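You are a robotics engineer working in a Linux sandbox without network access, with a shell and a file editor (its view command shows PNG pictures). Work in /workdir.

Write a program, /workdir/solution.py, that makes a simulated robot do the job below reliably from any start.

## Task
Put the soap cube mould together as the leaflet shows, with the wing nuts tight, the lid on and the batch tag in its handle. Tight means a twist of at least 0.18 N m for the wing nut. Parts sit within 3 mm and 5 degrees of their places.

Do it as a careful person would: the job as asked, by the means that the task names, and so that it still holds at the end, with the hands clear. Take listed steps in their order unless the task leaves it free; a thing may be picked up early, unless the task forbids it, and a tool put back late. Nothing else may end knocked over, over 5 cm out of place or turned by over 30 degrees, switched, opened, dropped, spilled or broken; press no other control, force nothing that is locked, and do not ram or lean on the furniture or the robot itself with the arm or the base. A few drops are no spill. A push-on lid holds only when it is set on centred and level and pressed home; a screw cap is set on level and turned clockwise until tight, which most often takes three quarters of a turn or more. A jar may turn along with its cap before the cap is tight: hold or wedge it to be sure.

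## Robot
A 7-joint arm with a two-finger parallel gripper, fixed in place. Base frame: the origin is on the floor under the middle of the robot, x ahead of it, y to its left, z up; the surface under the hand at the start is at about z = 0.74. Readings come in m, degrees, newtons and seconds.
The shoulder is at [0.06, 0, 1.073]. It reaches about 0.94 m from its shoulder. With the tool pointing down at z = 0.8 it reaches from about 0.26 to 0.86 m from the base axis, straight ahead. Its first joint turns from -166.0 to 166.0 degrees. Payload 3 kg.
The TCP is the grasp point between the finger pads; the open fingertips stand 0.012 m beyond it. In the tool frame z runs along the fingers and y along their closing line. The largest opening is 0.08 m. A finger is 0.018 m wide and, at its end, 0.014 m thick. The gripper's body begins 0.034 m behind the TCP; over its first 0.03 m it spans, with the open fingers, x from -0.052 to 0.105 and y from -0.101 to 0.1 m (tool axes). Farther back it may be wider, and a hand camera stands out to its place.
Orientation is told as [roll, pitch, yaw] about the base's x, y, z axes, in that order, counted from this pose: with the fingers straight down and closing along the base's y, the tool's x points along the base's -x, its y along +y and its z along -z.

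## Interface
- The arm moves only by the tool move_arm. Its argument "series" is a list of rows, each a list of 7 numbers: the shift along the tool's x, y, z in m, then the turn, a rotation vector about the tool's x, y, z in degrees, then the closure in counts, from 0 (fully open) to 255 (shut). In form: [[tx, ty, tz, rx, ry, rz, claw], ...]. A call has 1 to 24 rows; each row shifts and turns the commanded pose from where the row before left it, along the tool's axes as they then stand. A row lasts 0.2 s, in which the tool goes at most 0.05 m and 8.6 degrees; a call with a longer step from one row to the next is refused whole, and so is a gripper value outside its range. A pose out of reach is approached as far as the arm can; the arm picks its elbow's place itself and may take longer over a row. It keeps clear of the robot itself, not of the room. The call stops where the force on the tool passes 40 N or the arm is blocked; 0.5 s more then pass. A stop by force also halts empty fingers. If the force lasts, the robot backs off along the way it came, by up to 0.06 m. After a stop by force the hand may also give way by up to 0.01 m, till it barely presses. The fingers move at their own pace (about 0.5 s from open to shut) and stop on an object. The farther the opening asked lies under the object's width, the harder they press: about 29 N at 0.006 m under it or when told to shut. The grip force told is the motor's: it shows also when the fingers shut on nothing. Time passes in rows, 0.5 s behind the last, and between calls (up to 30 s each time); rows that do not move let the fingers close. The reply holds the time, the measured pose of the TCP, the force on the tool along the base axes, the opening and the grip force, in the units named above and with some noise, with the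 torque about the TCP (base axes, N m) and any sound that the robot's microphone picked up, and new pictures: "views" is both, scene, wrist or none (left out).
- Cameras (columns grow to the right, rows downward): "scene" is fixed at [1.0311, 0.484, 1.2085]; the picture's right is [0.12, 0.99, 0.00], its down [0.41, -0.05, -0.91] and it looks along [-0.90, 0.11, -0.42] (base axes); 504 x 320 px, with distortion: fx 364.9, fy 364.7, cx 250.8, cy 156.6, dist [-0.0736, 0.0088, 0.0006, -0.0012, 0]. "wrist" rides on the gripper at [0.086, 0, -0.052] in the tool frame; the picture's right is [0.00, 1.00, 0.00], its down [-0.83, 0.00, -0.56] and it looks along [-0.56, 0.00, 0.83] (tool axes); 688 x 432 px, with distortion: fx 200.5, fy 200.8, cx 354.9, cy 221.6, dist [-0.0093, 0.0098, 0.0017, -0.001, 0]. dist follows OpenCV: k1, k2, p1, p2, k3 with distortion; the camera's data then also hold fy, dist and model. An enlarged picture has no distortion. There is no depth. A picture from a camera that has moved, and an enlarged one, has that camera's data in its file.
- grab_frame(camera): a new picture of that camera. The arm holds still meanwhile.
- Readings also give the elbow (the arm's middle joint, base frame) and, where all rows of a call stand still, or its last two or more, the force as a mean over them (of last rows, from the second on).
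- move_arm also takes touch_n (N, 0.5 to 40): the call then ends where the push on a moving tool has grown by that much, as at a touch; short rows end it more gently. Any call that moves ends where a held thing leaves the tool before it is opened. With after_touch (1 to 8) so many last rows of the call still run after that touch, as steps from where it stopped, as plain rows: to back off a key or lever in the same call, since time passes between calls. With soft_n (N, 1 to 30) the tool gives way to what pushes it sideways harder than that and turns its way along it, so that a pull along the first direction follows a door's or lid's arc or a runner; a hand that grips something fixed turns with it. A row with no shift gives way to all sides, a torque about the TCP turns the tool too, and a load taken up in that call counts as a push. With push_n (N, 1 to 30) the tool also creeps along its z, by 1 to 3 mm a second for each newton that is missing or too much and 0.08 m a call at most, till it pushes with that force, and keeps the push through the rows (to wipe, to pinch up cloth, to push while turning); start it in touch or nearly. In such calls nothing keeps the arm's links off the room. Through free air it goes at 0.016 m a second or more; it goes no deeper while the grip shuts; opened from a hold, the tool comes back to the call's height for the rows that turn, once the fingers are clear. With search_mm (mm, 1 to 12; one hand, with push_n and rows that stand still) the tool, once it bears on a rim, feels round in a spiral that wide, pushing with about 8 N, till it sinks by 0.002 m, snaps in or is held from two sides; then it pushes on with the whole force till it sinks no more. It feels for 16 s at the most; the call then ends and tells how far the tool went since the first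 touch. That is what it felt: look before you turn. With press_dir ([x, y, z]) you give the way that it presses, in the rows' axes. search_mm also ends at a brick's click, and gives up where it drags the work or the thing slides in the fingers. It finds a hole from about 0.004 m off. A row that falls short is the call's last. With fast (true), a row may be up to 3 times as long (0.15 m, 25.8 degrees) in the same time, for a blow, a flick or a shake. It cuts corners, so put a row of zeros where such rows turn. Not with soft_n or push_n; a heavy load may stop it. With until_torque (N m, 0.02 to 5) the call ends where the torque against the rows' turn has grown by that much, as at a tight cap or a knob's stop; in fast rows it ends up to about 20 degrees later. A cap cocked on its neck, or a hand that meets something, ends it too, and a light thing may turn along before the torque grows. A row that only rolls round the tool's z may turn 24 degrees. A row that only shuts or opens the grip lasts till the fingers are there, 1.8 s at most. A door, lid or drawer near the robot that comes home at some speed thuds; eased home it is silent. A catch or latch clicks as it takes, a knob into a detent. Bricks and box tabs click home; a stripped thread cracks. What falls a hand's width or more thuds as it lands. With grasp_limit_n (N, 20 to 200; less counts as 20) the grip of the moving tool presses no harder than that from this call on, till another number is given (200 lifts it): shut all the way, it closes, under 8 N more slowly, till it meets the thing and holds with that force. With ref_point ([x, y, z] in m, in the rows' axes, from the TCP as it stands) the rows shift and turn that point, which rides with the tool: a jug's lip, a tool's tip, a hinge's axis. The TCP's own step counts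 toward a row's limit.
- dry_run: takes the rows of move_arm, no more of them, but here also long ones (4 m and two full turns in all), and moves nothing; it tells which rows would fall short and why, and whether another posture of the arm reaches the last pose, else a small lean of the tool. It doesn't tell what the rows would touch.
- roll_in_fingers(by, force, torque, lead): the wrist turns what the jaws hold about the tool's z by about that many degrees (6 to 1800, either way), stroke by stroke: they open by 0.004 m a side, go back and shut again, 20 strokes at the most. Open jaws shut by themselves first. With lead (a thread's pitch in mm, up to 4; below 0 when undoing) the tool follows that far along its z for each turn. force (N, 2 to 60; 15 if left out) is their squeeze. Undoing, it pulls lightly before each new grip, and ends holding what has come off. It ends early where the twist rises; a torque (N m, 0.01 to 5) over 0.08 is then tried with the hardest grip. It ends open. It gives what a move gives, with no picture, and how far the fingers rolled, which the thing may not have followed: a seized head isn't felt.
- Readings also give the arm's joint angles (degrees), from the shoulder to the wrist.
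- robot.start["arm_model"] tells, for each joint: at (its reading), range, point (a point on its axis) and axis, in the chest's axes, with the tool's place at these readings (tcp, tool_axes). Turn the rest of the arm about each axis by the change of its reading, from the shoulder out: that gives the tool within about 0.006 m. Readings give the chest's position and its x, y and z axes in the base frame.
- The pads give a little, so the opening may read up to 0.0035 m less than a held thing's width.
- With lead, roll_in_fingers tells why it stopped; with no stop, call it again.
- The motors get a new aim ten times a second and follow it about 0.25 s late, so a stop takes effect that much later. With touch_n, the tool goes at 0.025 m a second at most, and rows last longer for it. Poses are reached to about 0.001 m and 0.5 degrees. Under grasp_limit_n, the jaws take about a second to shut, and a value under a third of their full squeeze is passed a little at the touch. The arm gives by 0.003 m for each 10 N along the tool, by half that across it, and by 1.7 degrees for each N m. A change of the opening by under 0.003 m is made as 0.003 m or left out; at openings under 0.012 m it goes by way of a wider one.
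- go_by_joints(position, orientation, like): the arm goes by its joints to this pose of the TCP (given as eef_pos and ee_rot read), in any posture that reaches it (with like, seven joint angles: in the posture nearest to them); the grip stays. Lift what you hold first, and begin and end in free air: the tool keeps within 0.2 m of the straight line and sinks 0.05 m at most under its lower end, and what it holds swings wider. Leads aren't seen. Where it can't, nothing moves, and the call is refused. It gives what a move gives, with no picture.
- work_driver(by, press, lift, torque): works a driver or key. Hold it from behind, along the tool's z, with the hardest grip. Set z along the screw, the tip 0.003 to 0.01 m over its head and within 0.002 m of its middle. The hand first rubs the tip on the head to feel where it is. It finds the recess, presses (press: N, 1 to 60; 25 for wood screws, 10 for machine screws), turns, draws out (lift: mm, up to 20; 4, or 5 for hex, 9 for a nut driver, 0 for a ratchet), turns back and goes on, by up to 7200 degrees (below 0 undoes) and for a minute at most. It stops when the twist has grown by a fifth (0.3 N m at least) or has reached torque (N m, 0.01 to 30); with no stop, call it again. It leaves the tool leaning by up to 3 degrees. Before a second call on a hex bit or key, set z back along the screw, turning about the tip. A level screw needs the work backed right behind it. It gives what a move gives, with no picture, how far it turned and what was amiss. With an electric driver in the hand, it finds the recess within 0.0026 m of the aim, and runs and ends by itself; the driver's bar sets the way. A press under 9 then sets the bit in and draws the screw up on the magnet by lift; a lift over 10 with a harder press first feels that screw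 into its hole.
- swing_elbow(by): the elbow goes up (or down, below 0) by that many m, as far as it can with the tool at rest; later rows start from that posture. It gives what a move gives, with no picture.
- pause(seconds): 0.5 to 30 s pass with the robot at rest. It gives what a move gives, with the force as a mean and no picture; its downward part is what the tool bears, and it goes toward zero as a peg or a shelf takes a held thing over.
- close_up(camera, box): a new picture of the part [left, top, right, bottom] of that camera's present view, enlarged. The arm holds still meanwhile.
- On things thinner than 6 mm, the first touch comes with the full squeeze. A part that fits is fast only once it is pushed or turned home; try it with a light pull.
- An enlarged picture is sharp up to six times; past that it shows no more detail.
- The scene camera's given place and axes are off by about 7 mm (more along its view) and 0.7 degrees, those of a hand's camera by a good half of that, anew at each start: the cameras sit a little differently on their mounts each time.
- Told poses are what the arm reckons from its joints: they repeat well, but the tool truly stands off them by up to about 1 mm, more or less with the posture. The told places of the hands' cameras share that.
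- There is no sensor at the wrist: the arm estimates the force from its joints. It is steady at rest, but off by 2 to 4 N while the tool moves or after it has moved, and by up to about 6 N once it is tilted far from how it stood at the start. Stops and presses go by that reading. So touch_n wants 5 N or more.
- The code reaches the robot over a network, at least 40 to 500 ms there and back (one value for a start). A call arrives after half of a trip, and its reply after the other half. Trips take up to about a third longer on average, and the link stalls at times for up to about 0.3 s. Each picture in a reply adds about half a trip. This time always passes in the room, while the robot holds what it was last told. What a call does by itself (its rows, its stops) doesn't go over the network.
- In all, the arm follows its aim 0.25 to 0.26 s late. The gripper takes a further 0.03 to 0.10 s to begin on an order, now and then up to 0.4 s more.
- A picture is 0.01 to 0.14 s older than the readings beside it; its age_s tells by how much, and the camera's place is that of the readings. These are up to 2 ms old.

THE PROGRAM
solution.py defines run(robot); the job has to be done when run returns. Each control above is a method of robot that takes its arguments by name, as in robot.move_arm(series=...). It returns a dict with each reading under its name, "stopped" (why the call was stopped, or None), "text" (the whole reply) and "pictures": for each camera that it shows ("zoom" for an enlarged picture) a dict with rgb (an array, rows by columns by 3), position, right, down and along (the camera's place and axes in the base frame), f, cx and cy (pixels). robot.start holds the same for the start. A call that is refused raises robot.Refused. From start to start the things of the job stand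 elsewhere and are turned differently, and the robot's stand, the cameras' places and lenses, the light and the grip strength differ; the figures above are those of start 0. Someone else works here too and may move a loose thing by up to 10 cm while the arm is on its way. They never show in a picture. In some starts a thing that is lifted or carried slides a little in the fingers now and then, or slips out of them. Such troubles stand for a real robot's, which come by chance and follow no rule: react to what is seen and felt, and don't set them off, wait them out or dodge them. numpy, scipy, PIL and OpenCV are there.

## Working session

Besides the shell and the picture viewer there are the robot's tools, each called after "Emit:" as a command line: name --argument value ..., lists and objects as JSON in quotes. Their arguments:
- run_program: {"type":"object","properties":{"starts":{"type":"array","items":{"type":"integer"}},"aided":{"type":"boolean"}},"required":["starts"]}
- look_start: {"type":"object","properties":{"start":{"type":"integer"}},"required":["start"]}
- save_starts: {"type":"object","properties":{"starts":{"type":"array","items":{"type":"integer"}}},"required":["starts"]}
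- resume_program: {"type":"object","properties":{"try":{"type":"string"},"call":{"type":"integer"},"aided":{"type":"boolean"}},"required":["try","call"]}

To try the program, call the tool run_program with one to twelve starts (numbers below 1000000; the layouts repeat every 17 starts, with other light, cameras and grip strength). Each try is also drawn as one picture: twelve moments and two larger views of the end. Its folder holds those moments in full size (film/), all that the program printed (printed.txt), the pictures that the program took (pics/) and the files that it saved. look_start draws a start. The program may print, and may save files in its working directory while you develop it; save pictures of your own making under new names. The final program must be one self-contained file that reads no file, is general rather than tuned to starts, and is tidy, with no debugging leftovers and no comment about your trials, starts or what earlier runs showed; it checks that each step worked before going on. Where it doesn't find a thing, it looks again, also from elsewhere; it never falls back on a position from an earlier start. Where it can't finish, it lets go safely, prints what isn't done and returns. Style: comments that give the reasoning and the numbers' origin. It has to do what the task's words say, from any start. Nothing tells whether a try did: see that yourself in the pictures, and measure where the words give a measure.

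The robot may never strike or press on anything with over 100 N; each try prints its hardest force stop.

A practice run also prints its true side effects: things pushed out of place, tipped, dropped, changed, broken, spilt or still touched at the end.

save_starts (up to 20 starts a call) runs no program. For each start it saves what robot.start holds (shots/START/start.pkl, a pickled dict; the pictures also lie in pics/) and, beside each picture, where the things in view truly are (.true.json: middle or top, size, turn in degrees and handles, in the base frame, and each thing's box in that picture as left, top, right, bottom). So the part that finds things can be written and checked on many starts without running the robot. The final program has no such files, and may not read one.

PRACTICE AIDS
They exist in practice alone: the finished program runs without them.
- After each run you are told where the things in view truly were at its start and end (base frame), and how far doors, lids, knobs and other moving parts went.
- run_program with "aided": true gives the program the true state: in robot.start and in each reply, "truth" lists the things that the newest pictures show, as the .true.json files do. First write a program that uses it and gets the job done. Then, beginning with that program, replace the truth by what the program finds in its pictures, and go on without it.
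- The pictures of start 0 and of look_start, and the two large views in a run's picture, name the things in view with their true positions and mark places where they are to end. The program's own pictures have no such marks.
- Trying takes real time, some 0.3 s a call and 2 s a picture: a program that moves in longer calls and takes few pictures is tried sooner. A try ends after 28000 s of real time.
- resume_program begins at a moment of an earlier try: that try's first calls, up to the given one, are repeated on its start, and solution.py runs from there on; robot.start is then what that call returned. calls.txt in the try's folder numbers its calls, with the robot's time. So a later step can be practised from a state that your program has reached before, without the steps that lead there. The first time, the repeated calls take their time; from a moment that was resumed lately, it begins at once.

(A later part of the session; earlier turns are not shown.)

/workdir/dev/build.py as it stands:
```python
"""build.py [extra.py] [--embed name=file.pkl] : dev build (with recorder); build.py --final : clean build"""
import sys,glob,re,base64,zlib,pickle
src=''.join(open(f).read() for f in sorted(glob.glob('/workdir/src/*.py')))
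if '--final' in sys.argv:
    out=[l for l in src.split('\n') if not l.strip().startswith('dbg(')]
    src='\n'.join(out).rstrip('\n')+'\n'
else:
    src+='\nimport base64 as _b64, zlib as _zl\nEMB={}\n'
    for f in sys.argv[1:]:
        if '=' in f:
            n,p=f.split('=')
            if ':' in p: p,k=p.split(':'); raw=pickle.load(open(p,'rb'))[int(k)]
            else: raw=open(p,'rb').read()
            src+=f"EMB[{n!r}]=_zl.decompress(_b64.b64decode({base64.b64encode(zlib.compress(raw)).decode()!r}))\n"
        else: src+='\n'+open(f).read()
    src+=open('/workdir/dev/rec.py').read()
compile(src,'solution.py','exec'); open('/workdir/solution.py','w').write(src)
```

Emit:
run_program --starts '[0,3,5,8,9,4,11,15]'

```text
start 0: the program ran to its end; ended at 192 s after 88 calls; force stops 0; side effects: none; picture: runs/055_start0/film.png
truly, at the start (base frame, m): cube mould base middle [0.165, 0.67, 0.793], turned 0.0 degrees; long mould wall middle [-0.115, 0.565, 0.774], turned 0.0 degrees; short mould wall middle [0.52, 0.605, 0.774], turned -90.0 degrees; long divider middle [0.46, 0.75, 0.771], turned 0.0 degrees; clamp bar middle [0.165, 0.535, 0.762], turned 90.0 degrees; long mould wall middle [-0.115, 0.51, 0.774], turned 180.0 degrees; short mould wall middle [0.565, 0.605, 0.774], turned 90.0 degrees; long divider middle [0.46, 0.708, 0.771], turned 0.0 degrees; clamp bar middle [0.165, 0.473, 0.762], turned 90.0 degrees; short divider middle [0.35, 0.605, 0.771], turned 90.0 degrees; short divider middle [0.391, 0.605, 0.771], turned 90.0 degrees; short divider middle [0.432, 0.605, 0.771], turned 90.0 degrees; short divider middle [0.473, 0.605, 0.771], turned 90.0 degrees; mould lid middle [-0.167, 0.719, 0.767], turned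 18.0 degrees; batch tag middle [0.535, 0.49, 0.774], turned 0.0 degrees; wing nut middle [0.452, 0.469, 0.758], turned 166.0 degrees
truly, at the end (base frame, m): cube mould base middle [0.165, 0.67, 0.793], turned 0.0 degrees; long mould wall middle [-0.115, 0.565, 0.774], turned 0.0 degrees; short mould wall middle [0.52, 0.605, 0.774], turned -90.0 degrees; long divider middle [0.46, 0.75, 0.771], turned 0.0 degrees; clamp bar middle [0.165, 0.535, 0.762], turned 90.0 degrees; long mould wall middle [-0.115, 0.51, 0.774], turned 180.0 degrees; short mould wall middle [0.565, 0.605, 0.774], turned 90.0 degrees; long divider middle [0.46, 0.708, 0.771], turned 0.0 degrees; clamp bar middle [0.165, 0.473, 0.762], turned 90.0 degrees; short divider middle [0.35, 0.605, 0.771], turned 90.0 degrees; short divider middle [0.391, 0.605, 0.771], turned 90.0 degrees; short divider middle [0.432, 0.605, 0.771], turned 90.0 degrees; short divider middle [0.473, 0.605, 0.771], turned 90.0 degrees; mould lid middle [-0.167, 0.719, 0.767], turned 18.0 degrees; batch tag middle [0.535, 0.49, 0.774], turned 0.0 degrees; wing nut middle [0.452, 0.469, 0.758], turned 166.0 degrees
no plan
real s 388 cpu 95

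start 3: the program ran to its end; ended at 273 s after 117 calls; force stops 0; side effects: none; picture: runs/055_start3/film.png
truly, at the start (base frame, m): cube mould base middle [0.116, 0.678, 0.793], turned -1.0 degrees; long mould wall middle [-0.166, 0.579, 0.774], turned -1.0 degrees; short mould wall middle [0.469, 0.605, 0.774], turned -91.0 degrees; long divider middle [0.413, 0.752, 0.771], turned -1.0 degrees; clamp bar middle [0.113, 0.543, 0.762], turned 89.0 degrees; long mould wall middle [-0.21, 0.469, 0.774], turned 171.0 degrees; short mould wall middle [0.515, 0.604, 0.774], turned 89.0 degrees; long divider middle [0.412, 0.71, 0.771], turned -1.0 degrees; clamp bar middle [0.112, 0.481, 0.762], turned 89.0 degrees; short divider middle [0.299, 0.609, 0.771], turned 89.0 degrees; short divider middle [0.34, 0.608, 0.771], turned 89.0 degrees; short divider middle [0.381, 0.607, 0.771], turned 89.0 degrees; short divider middle [0.422, 0.606, 0.771], turned 89.0 degrees; mould lid middle [-0.188, 0.718, 0.767], turned -179.0 degrees; batch tag middle [0.482, 0.49, 0.774], turned -1.0 degrees; wing nut middle [0.247, 0.5, 0.758], turned 89.0 degrees
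truly, at the end (base frame, m): cube mould base middle [0.116, 0.678, 0.793], turned -1.0 degrees; long mould wall middle [-0.166, 0.579, 0.774], turned -1.0 degrees; short mould wall middle [0.469, 0.605, 0.774], turned -91.0 degrees; long divider middle [0.413, 0.752, 0.771], turned -1.0 degrees; clamp bar middle [0.113, 0.543, 0.762], turned 89.0 degrees; long mould wall middle [-0.21, 0.469, 0.774], turned 171.0 degrees; short mould wall middle [0.515, 0.604, 0.774], turned 89.0 degrees; long divider middle [0.412, 0.71, 0.771], turned -1.0 degrees; clamp bar middle [0.112, 0.481, 0.762], turned 89.0 degrees; short divider middle [0.299, 0.609, 0.771], turned 89.0 degrees; short divider middle [0.34, 0.608, 0.771], turned 89.0 degrees; short divider middle [0.381, 0.607, 0.771], turned 89.0 degrees; short divider middle [0.422, 0.606, 0.771], turned 89.0 degrees; mould lid middle [-0.188, 0.718, 0.767], turned -179.0 degrees; batch tag middle [0.482, 0.49, 0.774], turned -1.0 degrees; wing nut middle [0.247, 0.5, 0.758], turned 89.0 degrees
no plan
real s 467 cpu 108

start 5: the program ran to its end; ended at 229 s after 104 calls; force stops 0; side effects: none; picture: runs/055_start5/film.png
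truly, at the start (base frame, m): cube mould base middle [0.143, 0.619, 0.793], turned 1.0 degrees; long mould wall middle [-0.189, 0.524, 0.774], turned 0.0 degrees; short mould wall middle [0.498, 0.56, 0.774], turned -89.0 degrees; long divider middle [0.436, 0.704, 0.771], turned 1.0 degrees; clamp bar middle [0.145, 0.484, 0.762], turned 91.0 degrees; long mould wall middle [-0.135, 0.454, 0.774], turned -179.0 degrees; short mould wall middle [0.544, 0.561, 0.774], turned 91.0 degrees; long divider middle [0.437, 0.662, 0.771], turned 1.0 degrees; clamp bar middle [0.146, 0.422, 0.762], turned 91.0 degrees; short divider middle [0.329, 0.557, 0.771], turned 91.0 degrees; short divider middle [0.37, 0.558, 0.771], turned 91.0 degrees; short divider middle [0.411, 0.559, 0.771], turned 91.0 degrees; short divider middle [0.452, 0.559, 0.771], turned 91.0 degrees; mould lid middle [-0.143, 0.634, 0.767], turned 1.0 degrees; batch tag middle [0.516, 0.445, 0.774], turned 1.0 degrees; wing nut middle [0.438, 0.376, 0.747], turned 168.0 degrees
truly, at the end (base frame, m): cube mould base middle [0.143, 0.619, 0.793], turned 1.0 degrees; long mould wall middle [-0.189, 0.524, 0.774], turned 0.0 degrees; short mould wall middle [0.498, 0.56, 0.774], turned -89.0 degrees; long divider middle [0.436, 0.704, 0.771], turned 1.0 degrees; clamp bar middle [0.145, 0.484, 0.762], turned 91.0 degrees; long mould wall middle [-0.135, 0.454, 0.774], turned -179.0 degrees; short mould wall middle [0.544, 0.561, 0.774], turned 91.0 degrees; long divider middle [0.437, 0.662, 0.771], turned 1.0 degrees; clamp bar middle [0.146, 0.422, 0.762], turned 91.0 degrees; short divider middle [0.329, 0.557, 0.771], turned 91.0 degrees; short divider middle [0.37, 0.558, 0.771], turned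 91.0 degrees; short divider middle [0.411, 0.559, 0.771], turned 91.0 degrees; short divider middle [0.452, 0.559, 0.771], turned 91.0 degrees; mould lid middle [-0.143, 0.634, 0.767], turned 1.0 degrees; batch tag middle [0.516, 0.445, 0.774], turned 1.0 degrees; wing nut middle [0.338, 0.407, 0.758], turned 30.0 degrees
no plan
real s 430 cpu 108

start 8: the program ran to its end; ended at 186 s after 88 calls; force stops 0; side effects: none; picture: runs/055_start8/film.png
truly, at the start (base frame, m): cube mould base middle [0.1, 0.706, 0.793], turned 0.0 degrees; long mould wall middle [-0.18, 0.6, 0.774], turned 0.0 degrees; short mould wall middle [0.455, 0.642, 0.774], turned -90.0 degrees; long divider middle [0.394, 0.787, 0.771], turned 0.0 degrees; clamp bar middle [0.1, 0.571, 0.762], turned 90.0 degrees; long mould wall middle [-0.137, 0.505, 0.774], turned -179.0 degrees; short mould wall middle [0.5, 0.642, 0.774], turned 90.0 degrees; long divider middle [0.395, 0.745, 0.771], turned 0.0 degrees; clamp bar middle [0.1, 0.509, 0.762], turned 90.0 degrees; short divider middle [0.285, 0.642, 0.771], turned 90.0 degrees; short divider middle [0.326, 0.642, 0.771], turned 90.0 degrees; short divider middle [0.367, 0.642, 0.771], turned 90.0 degrees; short divider middle [0.408, 0.642, 0.771], turned 90.0 degrees; mould lid middle [-0.182, 0.752, 0.767], turned 90.0 degrees; batch tag middle [0.47, 0.527, 0.774], turned 0.0 degrees; wing nut middle [0.237, 0.586, 0.758], turned 98.0 degrees
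truly, at the end (base frame, m): cube mould base middle [0.1, 0.706, 0.793], turned 0.0 degrees; long mould wall middle [-0.18, 0.6, 0.774], turned 0.0 degrees; short mould wall middle [0.455, 0.642, 0.774], turned -90.0 degrees; long divider middle [0.394, 0.787, 0.771], turned 0.0 degrees; clamp bar middle [0.1, 0.571, 0.762], turned 90.0 degrees; long mould wall middle [-0.137, 0.505, 0.774], turned -179.0 degrees; short mould wall middle [0.5, 0.642, 0.774], turned 90.0 degrees; long divider middle [0.395, 0.745, 0.771], turned 0.0 degrees; clamp bar middle [0.1, 0.509, 0.762], turned 90.0 degrees; short divider middle [0.285, 0.642, 0.771], turned 90.0 degrees; short divider middle [0.326, 0.642, 0.771], turned 90.0 degrees; short divider middle [0.367, 0.642, 0.771], turned 90.0 degrees; short divider middle [0.408, 0.642, 0.771], turned 90.0 degrees; mould lid middle [-0.182, 0.752, 0.767], turned 90.0 degrees; batch tag middle [0.47, 0.527, 0.774], turned 0.0 degrees; wing nut middle [0.237, 0.586, 0.758], turned 98.0 degrees
no plan
real s 373 cpu 95

start 9: the program ran to its end; ended at 257 s after 114 calls; force stops 0; side effects: none; picture: runs/055_start9/film.png
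truly, at the start (base frame, m): cube mould base middle [0.411, 0.601, 0.793], turned -45.0 degrees; long mould wall middle [0.139, 0.724, 0.774], turned -45.0 degrees; short mould wall middle [0.617, 0.304, 0.774], turned -135.0 degrees; long divider middle [0.677, 0.449, 0.771], turned -45.0 degrees; clamp bar middle [0.316, 0.505, 0.762], turned 45.0 degrees; long mould wall middle [0.1, 0.685, 0.774], turned 135.0 degrees; short mould wall middle [0.649, 0.272, 0.774], turned 45.0 degrees; long divider middle [0.647, 0.419, 0.771], turned -45.0 degrees; clamp bar middle [0.272, 0.461, 0.762], turned 45.0 degrees; short divider middle [0.496, 0.424, 0.771], turned 45.0 degrees; short divider middle [0.525, 0.395, 0.771], turned 45.0 degrees; short divider middle [0.554, 0.366, 0.771], turned 45.0 degrees; short divider middle [0.583, 0.337, 0.771], turned 45.0 degrees; mould lid middle [0.237, 0.827, 0.767], turned -47.0 degrees; batch tag middle [0.546, 0.212, 0.774], turned -45.0 degrees; wing nut middle [0.165, 0.527, 0.758], turned -106.0 degrees
truly, at the end (base frame, m): cube mould base middle [0.411, 0.601, 0.793], turned -45.0 degrees; long mould wall middle [0.139, 0.724, 0.774], turned -45.0 degrees; short mould wall middle [0.617, 0.304, 0.774], turned -135.0 degrees; long divider middle [0.677, 0.449, 0.771], turned -45.0 degrees; clamp bar middle [0.316, 0.505, 0.762], turned 45.0 degrees; long mould wall middle [0.1, 0.685, 0.774], turned 135.0 degrees; short mould wall middle [0.649, 0.272, 0.774], turned 45.0 degrees; long divider middle [0.647, 0.419, 0.771], turned -45.0 degrees; clamp bar middle [0.272, 0.461, 0.762], turned 45.0 degrees; short divider middle [0.496, 0.424, 0.771], turned 45.0 degrees; short divider middle [0.525, 0.395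, 0.771], turned 45.0 degrees; short divider middle [0.554, 0.366, 0.771], turned 45.0 degrees; short divider middle [0.583, 0.337, 0.771], turned 45.0 degrees; mould lid middle [0.237, 0.827, 0.767], turned -47.0 degrees; batch tag middle [0.546, 0.212, 0.774], turned -45.0 degrees; wing nut middle [0.165, 0.527, 0.758], turned -106.0 degrees
no plan
real s 443 cpu 108

start 4: the program ran to its end; ended at 192 s after 80 calls; force stops 0; side effects: none; picture: runs/055_start4/film.png
truly, at the start (base frame, m): cube mould base middle [0.118, 0.616, 0.793], turned -1.0 degrees; long mould wall middle [-0.164, 0.516, 0.774], turned -1.0 degrees; short mould wall middle [0.472, 0.544, 0.774], turned -91.0 degrees; long divider middle [0.415, 0.69, 0.771], turned -1.0 degrees; clamp bar middle [0.116, 0.481, 0.762], turned 89.0 degrees; long mould wall middle [-0.26, 0.462, 0.774], turned 176.0 degrees; short mould wall middle [0.517, 0.543, 0.774], turned 89.0 degrees; long divider middle [0.414, 0.648, 0.771], turned -1.0 degrees; clamp bar middle [0.114, 0.419, 0.762], turned 89.0 degrees; short divider middle [0.302, 0.547, 0.771], turned 89.0 degrees; short divider middle [0.343, 0.546, 0.771], turned 89.0 degrees; short divider middle [0.384, 0.546, 0.771], turned 89.0 degrees; short divider middle [0.425, 0.545, 0.771], turned 89.0 degrees; mould lid middle [-0.259, 0.663, 0.767], turned 10.0 degrees; batch tag middle [0.485, 0.428, 0.774], turned -1.0 degrees; wing nut middle [0.235, 0.385, 0.758], turned -34.0 degrees
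truly, at the end (base frame, m): cube mould base middle [0.118, 0.616, 0.793], turned -1.0 degrees; long mould wall middle [-0.164, 0.516, 0.774], turned -1.0 degrees; short mould wall middle [0.472, 0.544, 0.774], turned -91.0 degrees; long divider middle [0.415, 0.69, 0.771], turned -1.0 degrees; clamp bar middle [0.116, 0.481, 0.762], turned 89.0 degrees; long mould wall middle [-0.26, 0.462, 0.774], turned 176.0 degrees; short mould wall middle [0.517, 0.543, 0.774], turned 89.0 degrees; long divider middle [0.414, 0.648, 0.771], turned -1.0 degrees; clamp bar middle [0.114, 0.419, 0.762], turned 89.0 degrees; short divider middle [0.302, 0.547, 0.771], turned 89.0 degrees; short divider middle [0.343, 0.546, 0.771], turned 89.0 degrees; short divider middle [0.384, 0.546, 0.771], turned 89.0 degrees; short divider middle [0.425, 0.545, 0.771], turned 89.0 degrees; mould lid middle [-0.259, 0.663, 0.767], turned 10.0 degrees; batch tag middle [0.485, 0.428, 0.774], turned -1.0 degrees; wing nut middle [0.235, 0.385, 0.758], turned -34.0 degrees
no plan
real s 380 cpu 94

start 11: the program ran to its end; ended at 200 s after 88 calls; force stops 0; side effects: none; picture: runs/055_start11/film.png
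truly, at the start (base frame, m): cube mould base middle [0.2, 0.614, 0.793], turned 0.0 degrees; long mould wall middle [-0.079, 0.507, 0.774], turned 0.0 degrees; short mould wall middle [0.555, 0.552, 0.774], turned -90.0 degrees; long divider middle [0.494, 0.697, 0.771], turned 0.0 degrees; clamp bar middle [0.201, 0.479, 0.762], turned 90.0 degrees; long mould wall middle [-0.079, 0.452, 0.774], turned -180.0 degrees; short mould wall middle [0.601, 0.553, 0.774], turned 90.0 degrees; long divider middle [0.495, 0.655, 0.771], turned 0.0 degrees; clamp bar middle [0.202, 0.417, 0.762], turned 90.0 degrees; short divider middle [0.386, 0.551, 0.771], turned 90.0 degrees; short divider middle [0.427, 0.551, 0.771], turned 90.0 degrees; short divider middle [0.468, 0.552, 0.771], turned 90.0 degrees; short divider middle [0.509, 0.552, 0.771], turned 90.0 degrees; mould lid middle [-0.112, 0.677, 0.767], turned -92.0 degrees; batch tag middle [0.572, 0.437, 0.774], turned 0.0 degrees; wing nut middle [0.337, 0.44, 0.758], turned 90.0 degrees
truly, at the end (base frame, m): cube mould base middle [0.2, 0.614, 0.793], turned 0.0 degrees; long mould wall middle [-0.079, 0.507, 0.774], turned 0.0 degrees; short mould wall middle [0.555, 0.552, 0.774], turned -90.0 degrees; long divider middle [0.494, 0.697, 0.771], turned 0.0 degrees; clamp bar middle [0.201, 0.479, 0.762], turned 90.0 degrees; long mould wall middle [-0.079, 0.452, 0.774], turned -180.0 degrees; short mould wall middle [0.601, 0.553, 0.774], turned 90.0 degrees; long divider middle [0.495, 0.655, 0.771], turned 0.0 degrees; clamp bar middle [0.202, 0.417, 0.762], turned 90.0 degrees; short divider middle [0.386, 0.551, 0.771], turned 90.0 degrees; short divider middle [0.427, 0.551, 0.771], turned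 90.0 degrees; short divider middle [0.468, 0.552, 0.771], turned 90.0 degrees; short divider middle [0.509, 0.552, 0.771], turned 90.0 degrees; mould lid middle [-0.112, 0.677, 0.767], turned -92.0 degrees; batch tag middle [0.572, 0.437, 0.774], turned 0.0 degrees; wing nut middle [0.337, 0.44, 0.758], turned 90.0 degrees
no plan
real s 407 cpu 97

start 15: the program ran to its end; ended at 186 s after 81 calls; force stops 0; side effects: none; picture: runs/055_start15/film.png
truly, at the start (base frame, m): cube mould base middle [0.107, 0.63, 0.793], turned 0.0 degrees; long mould wall middle [-0.27, 0.539, 0.774], turned -177.0 degrees; short mould wall middle [0.462, 0.565, 0.774], turned -90.0 degrees; long divider middle [0.402, 0.71, 0.771], turned 0.0 degrees; clamp bar middle [0.107, 0.495, 0.762], turned 90.0 degrees; long mould wall middle [-0.173, 0.47, 0.774], turned 180.0 degrees; short mould wall middle [0.507, 0.565, 0.774], turned 90.0 degrees; long divider middle [0.402, 0.668, 0.771], turned 0.0 degrees; clamp bar middle [0.107, 0.433, 0.762], turned 90.0 degrees; short divider middle [0.292, 0.565, 0.771], turned 90.0 degrees; short divider middle [0.333, 0.565, 0.771], turned 90.0 degrees; short divider middle [0.374, 0.565, 0.771], turned 90.0 degrees; short divider middle [0.415, 0.565, 0.771], turned 90.0 degrees; mould lid middle [-0.245, 0.724, 0.767], turned -48.0 degrees; batch tag middle [0.477, 0.45, 0.774], turned 0.0 degrees; wing nut middle [0.291, 0.407, 0.758], turned -127.0 degrees
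truly, at the end (base frame, m): cube mould base middle [0.107, 0.63, 0.793], turned 0.0 degrees; long mould wall middle [-0.27, 0.539, 0.774], turned -177.0 degrees; short mould wall middle [0.462, 0.565, 0.774], turned -90.0 degrees; long divider middle [0.402, 0.71, 0.771], turned 0.0 degrees; clamp bar middle [0.107, 0.495, 0.762], turned 90.0 degrees; long mould wall middle [-0.173, 0.47, 0.774], turned 180.0 degrees; short mould wall middle [0.507, 0.565, 0.774], turned 90.0 degrees; long divider middle [0.402, 0.668, 0.771], turned 0.0 degrees; clamp bar middle [0.107, 0.433, 0.762], turned 90.0 degrees; short divider middle [0.292, 0.565, 0.771], turned 90.0 degrees; short divider middle [0.333, 0.565, 0.771], turned 90.0 degrees; short divider middle [0.374, 0.565, 0.771], turned 90.0 degrees; short divider middle [0.415, 0.565, 0.771], turned 90.0 degrees; mould lid middle [-0.245, 0.724, 0.767], turned -48.0 degrees; batch tag middle [0.477, 0.45, 0.774], turned 0.0 degrees; wing nut middle [0.291, 0.407, 0.758], turned -127.0 degrees
no plan
real s 401 cpu 96
```

```bash
cd /workdir && python3 dev/build.py && wc -l src/*.py solution.py
```

```text
    99 src/a_head.py
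   291 src/b_shapes.py
   296 src/c_vision.py
   246 src/d_arm.py
   213 src/e_find.py
   132 src/e_lying.py
   148 src/f_plan.py
   323 src/g_bench.py
   307 src/h_build.py
   286 src/i_nuts.py
    59 src/z_run.py
  2451 solution.py
  4851 total
```

```bash
cd /workdir && cat src/i_nuts.py && cat dev/x_side.py
```

```text
# ----------------------------------------------------------------------------------------- wing nuts

WING_SPAN, WING_WIDEST, HUB_WIDTH = 0.033, 14.4 * MM, 16.6 * MM  # the span, its height over the foot; the hub
PITCH = 1.25 * MM  # of an M8 thread
HAND_BODY = draw_hand(0).points[draw_hand(0).points[:, 2] < -0.03]
SWINGS = (0, 30, -30, 60, -60, 90, -90, 120, -120, 150, -150, 180)


class NutGrasp:
    """The tool on a nut that lies any way. The jaws close on the wings' tips or across the hub, and the hand
    leans by `pitch` about their line, to the side where the nut's top leans by `tilt`.

    For the last of the arm's reach, they may come `askew` and take only the nearest 8 mm, which is mostly a wing.
    """

    def __init__(self, nut, on_hub, side, pitch, end, askew=None):
        self.on_hub, self.pitch, self.hull = on_hub, pitch, apply(nut.place, NUT_HULL)
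        # Only a grasp along a line of the nut that is about level holds it as it lies.
        slopes = np.degrees(np.arcsin(np.abs(nut.place[2, :2])))
        self.level = slopes[on_hub] <= max(27, slopes.min()) and askew is None
        width, height = (HUB_WIDTH, 6 * MM) if on_hub else (WING_SPAN, WING_WIDEST)
        touched = apply(nut.place, (0, 0, height) + np.outer((-0.5, 0.5), np.eye(3)[on_hub]) * width)
        frame = standing(touched.mean(axis=0), heading(nut.place[:3, on_hub]) + side + (askew or 0))
        across = apply(inv(frame), self.hull)[:, 1]
        self.frame, self.width = frame @ shift(y=(across.min() + across.max()) / 2), np.ptp(across)
        self.tilt = np.degrees(np.arctan2(frame[:3, 0] @ nut.place[:3, 2], nut.place[2, 2]))
        # The fingers' lowest corner goes 5 mm under what they touch; 3 mm over it the pads' middle is beside that corner.
        deepest = max(touched[:, 2].min() - 5 * MM, self.hull[:, 2].min()) - frame[2, 3]
        slope = np.tan(np.radians(max(pitch, 1)))
        beside = (min(3 * MM / slope, 2 * FINGER_SIDE) - 3 * MM * slope) / 2
        self.tool = (self.frame @ shift(beside, 0, deepest) @ turn('y', pitch) @ shift(-FINGER_SIDE, 0, FINGER_END)
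                     @ turn('z', end) @ DOWN)
        if askew is not None:
            sideways, _, depths = apply(inv(self.tool), self.hull).T
            self.tool = self.tool @ shift(z=min(0, depths[np.abs(sideways) < FINGER_SIDE].min(initial=1) + 8 * MM - FINGER_END))

    def carried(self, spot, swing, tipping):
        """The motion that tips nut and tool about the jaws' line, swings them round, and lowers them onto a spot."""
        motion = turn('z', yaw_of(self.frame) + swing) @ turn('y', tipping) @ inv(self.frame)
        corners = apply(self.tool, FINGER_CORNERS)
        return shift(*spot) @ shift(z=-apply(motion, np.r_[self.hull, corners])[:, 2].min()) @ motion


def nut_grasps(nut, askew=None):
    return [NutGrasp(nut, *choice, askew) for choice in itertools.product((0, 1), (90, -90), range(0, 51, 5), (0, 180))]


class NutFitter:
    """Stands the wing nuts up, starts them on their studs, and runs them down."""
    STROKE = 210       # degrees: half a turn, and the 30 that the open fingers need to reach the wings
    STROKE_START = -170  # the last joint's angle at the start of a stroke; it ends 80 degrees from its other stop
    PLAY = 0.009       # m by which the jaws are wider than a nut that they come down on
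    TWIST = 0.4        # N m: the 0.18 asked for, and the 0.2 by which the reading can be off

    def __init__(self, arm, bench):
        self.arm, self.bench = arm, bench

    # Taking a nut

    def fits_there(self, tool, width, nut):
        return (self.bench.ground.headroom(apply(tool, HAND_BODY)) > 3 * MM
                and hand_clear(tool, width + self.PLAY, self.bench.around(nut) + self.bench.snags) and self.arm.reaches(tool))

    def upright_grasp(self, nut, place, grasp):
        """The tool's pose for taking a nut that stands at this place; None if the hand has no room."""
        tools = (upright(place) @ way @ grasp for way in BOTH_WAYS)
        return max((tool for tool in tools if self.fits_there(tool, WING_SPAN, nut)), key=self.arm.wrist_room, default=None)

    def roomy_spots(self, nut, grasp):
        """Bare spots where this grasp has room however a standing nut is turned; the roomiest come first."""
        ground = self.bench.ground
        best = np.argsort(0.1 * np.linalg.norm(ground.bare - nut.place[:3, 3], axis=1) - np.minimum(ground.room, 0.08))
        roomy = (spot for spot in ground.bare[best[::4]]
                 if all(self.upright_grasp(nut, standing(spot, yaw), grasp) is not None for yaw in range(0, 180, 30)))
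        return list(itertools.islice(roomy, 16))

    def plan_righting(self, nut, spots):
        """How to take a nut with the hand leaning one way and set it on its foot leaning the other way.

        Let go at under 50 degrees, a nut falls onto its foot; 25 leaves room for error. One that lies on its
        wings, at 123 degrees, is too far over for that. It is first laid on its side, and that exactly, or it
        rocks back.
        Returns the grasp, the tool's pose for setting it down, and the spot.
        """
        def miss(grasp, back):
            left = abs(grasp.tilt - grasp.pitch - back)
            return 8 * abs(left - 92) if abs(grasp.tilt) > 108 else left

        def cost(choice):
            grasp, back = choice
            return 0.7 * miss(*choice) + 9 * max(miss(*choice) - 25, 0) + grasp.pitch + 0.6 * abs(back) + 10 * grasp.on_hub

        grasps = [grasp for grasp in nut_grasps(nut) if grasp.level and self.fits_there(grasp.tool, grasp.width, nut)]
        choices = [choice for choice in itertools.product(grasps, range(-45, 51, 5)) if miss(*choice) < 42]
        for (grasp, back), spot, swing in itertools.product(sorted(choices, key=cost), spots, SWINGS):
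            setting = grasp.carried(spot, swing, -grasp.pitch - back) @ grasp.tool
            if self.fits_there(setting, grasp.width, nut):
                dbg('  right nut', grasp.width * 1e3, 'tilt', grasp.tilt, 'leans', grasp.pitch, back, 'swing', swing, spot * 1e3)
                return grasp, setting, spot
        return None

    def plan_shift(self, nut, spots):
        """How to carry a nut, lying as it does, to where the hand has the room and reach to lean far over it."""
        grasps = sorted(nut_grasps(nut), key=lambda grasp: (not grasp.level, grasp.pitch))
        grasps += [grasp for askew in (0, 10, -10, 20, -20, 30, -30, 45, -45, 60, -60, 75, -75, 90) for grasp in nut_grasps(nut, askew)]
        takings = list(itertools.islice((grasp for grasp in grasps if self.fits_there(grasp.tool, grasp.width, nut)), 4))
        leaning = [grasp for grasp in grasps[::-1] if grasp.level and grasp.tilt > 0 and grasp.pitch >= 35]
        for then, spot, swing, grasp in itertools.product(leaning, spots, SWINGS, takings):
            carried = grasp.carried(spot, swing, 0)
            # The nut may settle 10 degrees off.
            later = [shift(*spot) @ turn('z', off) @ shift(*-spot) @ carried @ then.tool for off in (-10, 10)]
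            if all(self.fits_there(tool, then.width, nut) for tool in later) and self.fits_there(carried @ grasp.tool, grasp.width, nut):
                dbg('  shift nut', grasp.width * 1e3, 'tilt', grasp.tilt, 'leans', grasp.pitch, 'then', then.pitch, 'swing', swing, spot * 1e3)
                return grasp, carried @ grasp.tool, spot
        return None

    def grip(self, nut, tool, width):
        """Comes down on a nut until the fingers are there or meet the ground, and lifts it."""
        arm = self.arm
        arm.travel(raised(tool, 0.05), tool)
        arm.jaws(0.06)
        level = standing(apply(nut.place, NUT_MIDDLE[:3, 3]), 0)
        slide = Freedom([nut], (0.002, 0.002, 0, 0, 0, 3), (0.004, 0.004, 0, 0, 0, 8), level)
        fit = Fit([arm.look(level[:3, 3] + 0.03 * np.r_[np.eye(3), -np.eye(3)])], [slide], self.bench.around(nut))
        dbg('  over nut', mmdeg(slide.step), fit.support)
        if fit.support < 0.5:
            raise Trouble('a wing nut is not where it was')
        tool = slide.motion @ tool
        arm.jaws(width + self.PLAY)
        if arm.move(raised(tool, 0.025)):
            raise Trouble('the hand met something over a wing nut')
        if not arm.move(raised(tool, 0.005), speed=0.025, touch_n=6):
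            arm.move(tool, speed=0.006, touch_n=6)
        dbg('  at nut', mmdeg(to_step(inv(tool) @ arm.tool)), arm.force)
        arm.grip(width + self.PLAY)
        self.bench.loose.remove(nut)
        arm.move(raised(arm.aim, 0.025), speed=0.04)
        dbg('  lifted', arm.opening * 1e3, arm.force)
        if arm.opening < MM:
            raise Trouble('the fingers missed the wing nut')

    def move(self, nut, grasp, setting, spot):
        arm = self.arm
        self.grip(nut, grasp.tool, grasp.width)
        arm.travel(raised(setting, 0.02), setting)
        if not arm.move(raised(setting, 0.004), speed=0.025, touch_n=6):
            arm.move(raised(setting, -0.003), speed=0.006, touch_n=5)
        dbg('  set down', mmdeg(to_step(inv(setting) @ arm.tool)), arm.force)
        arm.release()
        arm.move(raised(arm.aim, 0.03), speed=0.06)
        nut = self.bench.measure_nut(spot)
        if nut is None:
            raise Trouble('a wing nut is not where it was set down')
        self.bench.loose.append(nut)

    def take(self, grasp):
        """Lifts a nut that stands on its foot with this grasp; if there is none, one is first set down that way."""
        bench = self.bench
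        for _ in range(6):
            nuts = sorted((part for part in bench.loose if part.shape is NUT), key=lambda nut: tilt_of(nut.place))
            for nut in nuts:
                tool = self.upright_grasp(nut, nut.place, grasp) if tilt_of(nut.place) < 5 else None
                if tool is not None:
                    return self.grip(nut, tool, WING_SPAN)
            plans = ((nut, planner(nut, self.roomy_spots(nut, grasp)))
                     for planner in (self.plan_righting, self.plan_shift) for nut in nuts)
            nut, plan = next(((nut, plan) for nut, plan in plans if plan), (None, None))
            if nut is None:
                raise Trouble('the hand finds no room at a wing nut' if nuts else 'no wing nut was found')
            self.move(nut, *plan)
        raise Trouble('a wing nut would not stand')

    # On the stud

    def plan_start(self, stud):
        """The grasp on the wings' tips, and the yaws through which it can turn the nut on this stud.

        At the end of its reach the hand has to lean outward, which leaves less of a turn.
        """
        yaws = self.arm.bearing(stud[:3, 3]) - np.arange(self.STROKE_START, 100, 6)
        for pitch in (0, 8, 12, 16, 20):
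            # The tips lie as deep on the pads as leaves 2 mm between the fingers and the ground.
            grasp = shift(z=WING_WIDEST) @ turn('y', -pitch) @ shift(z=pitch / 8 * MM) @ DOWN
            reached = [yaw for yaw in yaws if self.arm.reaches(standing(stud[:3, 3], yaw) @ shift(z=0.008) @ grasp)]
            if len(reached) > 16:
                return turn('z', -90) @ grasp, reached[0] + 90, reached[-1] + 90
        raise Trouble('a stud is out of reach')

    def start(self, seat):
        """Sets a nut on its stud and turns it in the grip till the thread has taken."""
        arm, bench = self.arm, self.bench
        grasp, first, last = self.plan_start(bench.base @ seat.place)
        dbg('===== nut', seat.place[:2, 3], 'pitch', tilt_of(grasp @ DOWN), 'yaws', first, last, 't', arm.reply['t'])
        self.take(grasp)
        if not arm.holds(WING_SPAN):
            raise Trouble('the fingers missed the tips of the wings')
        in_hand = inv(grasp)

        def tool_over(base, height, yaw):
            return standing(apply(base @ seat.place, (0, 0, height)), yaw) @ inv(in_hand)

        # It is carried round the mould, out of whose cells the fingers couldn't get it.
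        over = tool_over(bench.base, seat.entry + 0.008, first)
        corner = apply(bench.base, (np.copysign(0.2, seat.place[0, 3]), -0.14, 0.1))
        with contextlib.suppress(Trouble):
            arm.travel(arm.overhead(tool_pose(corner, first - 90 + arm.bearing(corner) - arm.bearing(over[:3, 3]))))
        base, in_hand = bench.bring(NUT, in_hand, inv(bench.base) @ over @ in_hand)
        dbg('  in hand', mmdeg(to_step(grasp @ in_hand)))
        if tilt_of(arm.tool @ in_hand) > 8:
            raise Trouble('a wing nut has swivelled in the fingers')
        if not arm.move(tool_over(base, seat.entry + 0.003, first), speed=0.025, touch_n=10, rest=1):
            arm.move(tool_over(base, seat.entry - 0.005, first), speed=0.006, touch_n=6)
        dbg('  on stud', mmdeg(to_step(inv(standing((base @ seat.place)[:3, 3], first)) @ arm.tool @ in_hand)), arm.force)
        height = (inv(base @ seat.place) @ arm.tool @ in_hand)[2, 3]
        # It meets the stud's tip within 2 mm of where that is expected, unless it isn't held as it seems to be.
        if abs(height - seat.entry) > 0.004:
            raise Trouble('a wing nut has not met its stud')
        lead = PITCH * (first - last) / 360
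        arm.move(tool_over(base, height - 0.0005, first))
        arm.follow([tool_over(base, height - 0.0005 - lead * part, first + part * (last - first))
                    for part in np.linspace(0, 1, round((first - last) / 7))[1:]], rest=1)
        dbg('  turned ', mmdeg(to_step(inv(standing((base @ seat.place)[:3, 3], last)) @ arm.tool @ in_hand)), arm.force, arm.torque)
        arm.release()
        arm.move(arm.within_reach(raised(arm.aim, 0.03)), speed=0.08)

    def run_down(self, stud, wings, height):
        """Drives the nut with the open fingers astride its hub, as with a key. True once it takes the full twist."""
        arm = self.arm
        bearing = arm.bearing(stud)

        def tool(height, yaw, lean):
            """The tool leans about the height at which it meets the wings."""
            frame = standing(stud + (0, 0, WING_WIDEST), bearing) @ turn('y', -lean)
            return frame @ standing((0, 0, height - WING_WIDEST), yaw - bearing) @ DOWN

        # Down, the fingers end over the seated hub; up, they clear the wings of a nut that has just taken.
        down, up = HUB_HEIGHT * MM + FINGER_END, 0.046
        lean = next((lean for lean in range(15) if arm.reaches(tool(down, bearing, lean))), 15)
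        last = bearing - self.STROKE_START - self.STROKE
        yaw = last + 50 + (wings - last - 50) % 180
        arm.travel(tool(up, yaw, lean))
        arm.jaws(HUB_WIDTH + 0.0034)
        tight, free_strokes = False, (height - 1.5 * MM) / (PITCH / 2)
        for stroke in range(16):
            if arm.move(tool(down, yaw, lean), speed=0.025, touch_n=8):
                break
            # A stop takes effect 0.25 s late, so the strokes that may meet the bar go slowly.
            if arm.roll(yaw - last, pace=23.5 if stroke < free_strokes else 4, until_torque=self.TWIST):
                # A stop at speed can be a jolt: the twist is tried again slowly, from clear of the wings.
                arm.roll(-10)
                dbg('  free', arm.torque, tool_yaw(arm.tool))
                tight = bool(arm.roll(36, pace=1.5, until_torque=self.TWIST))
                dbg('  tight', tight, 'stroke', stroke, 'lean', lean, arm.torque, arm.force, tool_yaw(arm.tool), arm.opening * 1e3)
                break
            yaw = last + self.STROKE
            arm.move(tool(down, last + 5, lean), tool(up, last + 5, lean))
            arm.roll(5 - self.STROKE, rest=1)
        arm.move(arm.aim @ turn('z', -8), arm.aim @ turn('z', -8) @ shift(z=-0.03))
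        return tight

    def see_on_stud(self, seat):
        stud = (self.bench.base @ seat.place)[:3, 3]
        nut = self.bench.measure_nut(stud + NUT_MIDDLE[:3, 3], stud[2] + np.array([0, 0.004, 0.008]))
        return nut if nut is not None and np.linalg.norm(nut.place[:2, 3] - stud[:2]) < 0.008 else None

    def put_in(self, seat, again):
        """On a second try the stud is looked at first: it may have its nut already."""
        bench = self.bench
        if not again or self.see_on_stud(seat) is None:
            if again or not any(part.shape is NUT for part in bench.loose):
                bench.survey(with_nuts=True)
            self.start(seat)
        tight = False
        for _ in range(5):
            nut, stud = self.see_on_stud(seat), (bench.base @ seat.place)[:3, 3]
            if nut is None:
                raise Trouble('a wing nut has come off its stud')
            # The camera puts a seated nut 0.8 mm high.
            height = nut.place[2, 3] - stud[2] - 0.8 * MM
            if tight and height < MM:
                bench.built.append(Part(NUT, standing(seat.place[:3, 3], yaw_of(inv(bench.base) @ nut.place)), seat.place))
                return
            tight = self.run_down(np.r_[nut.place[:2, 3], stud[2]], yaw_of(nut.place), height)
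        raise Trouble('a wing nut would not come tight')
# experiment: tip grip on a nut that lies on its side, in variants
def run(robot):
    arm=Arm(robot); bench=Bench(arm); F=NutFitter(arm,bench)
    rng=np.random.default_rng(int(abs(arm.tool[0,3])*1e4))
    arm.unhook(); bench.find_base(); bench.calibrate(); bench.first_survey(); bench.survey(with_nuts=True); dbg(save_state(arm,bench,[]))
    g0=F.plan_start(bench.base@NUTS[1].place)[0]
    variants=list(itertools.product((25,10),(0,1),(0,1)))*2; rng.shuffle(variants); variants=[tuple(v) for v in variants]
    def find(nut,pitches,left,spots,tips=True):
        G=[g for g in nut_grasps(nut) if g.level and g.on_hub==0 and g.pitch in pitches and F.fits_there(g.tool,g.width,nut)]
        C=sorted(((abs(abs(g.tilt-g.pitch-b)-left)+.01*g.pitch,k,b) for k,g in enumerate(G) for b in range(-45,51,5)))[:6]
        for (e,k,b),spot,swing in itertools.product([c for c in C if c[0]<7],spots,SWINGS):
            g=G[k]; s=g.carried(spot,swing,-g.pitch-b)@g.tool
            if F.fits_there(s,g.width,nut): return g,s,spot,b
    def trial(nut,g,setting,spot,b,low,gentle):
        if low:
            slope=np.tan(np.radians(g.pitch)); old=(min(3*MM/slope,2*FINGER_SIDE)-3*MM*slope)/2; new=(1.5 if g.pitch>20 else 3.5)*MM
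            d=shift(*g.frame[:3,0]*(new-old)); setting=setting@inv(g.tool)@d@g.tool; g.tool=d@g.tool
        tool=g.tool; arm.travel(raised(tool,.05),tool); arm.jaws(.06)
        level=standing(apply(nut.place,NUT_MIDDLE[:3,3]),0); slide=Freedom([nut],(.002,.002,0,0,0,3),(.004,.004,0,0,0,8),level)
        fit=Fit([arm.look(level[:3,3]+.03*np.r_[np.eye(3),-np.eye(3)])],[slide],bench.around(nut))
        if fit.support<.5: raise Trouble('moved')
        tool=slide.motion@tool; arm.jaws(g.width+F.PLAY); arm.move(raised(tool,.025))
        if not arm.move(raised(tool,.005),speed=.025,touch_n=6): arm.move(raised(tool,-.002*low),speed=.006,touch_n=5 if low else 6)
        dz=(arm.tool[2,3]-tool[2,3])*1e3; fz=arm.force[2]
        arm.look(level[:3,3]+.025*np.r_[np.eye(3),-np.eye(3)]); c=len(_REC.log)-1
        arm.grip(g.width+F.PLAY,gently=gentle); w0=arm.opening*1e3; bench.loose.remove(nut)
        arm.move(raised(arm.aim,.025),speed=.04); w1=arm.opening*1e3; t=None
        try:
            if w1>1:
                arm.travel(raised(setting,.02),setting)
                if not arm.move(raised(setting,.004),speed=.025,touch_n=6): arm.move(raised(setting,-.003),speed=.006,touch_n=5)
            else: spot=level[:3,3]
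            w2=arm.opening*1e3; arm.release(); arm.move(raised(arm.aim,.03),speed=.06)
            n=bench.measure_nut(spot)
            if n is None: raise Trouble('lost')
            bench.loose.append(n); t=round(tilt_of(n.place))
        finally: dbg('TRIAL',g.pitch,low,gentle,'call',c,'tilt',round(g.tilt),'back',b,'dz',dz,'fz',fz,'w',w0,w1,'then',t)
    for _ in range(44):
        if not variants: break
        try:
            nuts=sorted((p for p in bench.loose if p.shape is NUT),key=lambda n:abs(tilt_of(n.place)-95))
            for nut in nuts:
                spots=F.roomy_spots(nut,g0)[:6]; T=tilt_of(nut.place)
                if 85<T<105:
                    p,low,gentle=variants[-1]; P=find(nut,(p,),T-p-50,spots)
                    if P: variants.pop(); trial(nut,*P,low,gentle); break
                else:
                    P=find(nut,range(0,51,5),92,spots)
                    if P: F.move(nut,*P[:3]); break
            else: print('no plan'); break
        except Trouble as e:
            dbg('trouble',e); let_go(arm); bench.survey(with_nuts=True)
    let_go(arm)
```

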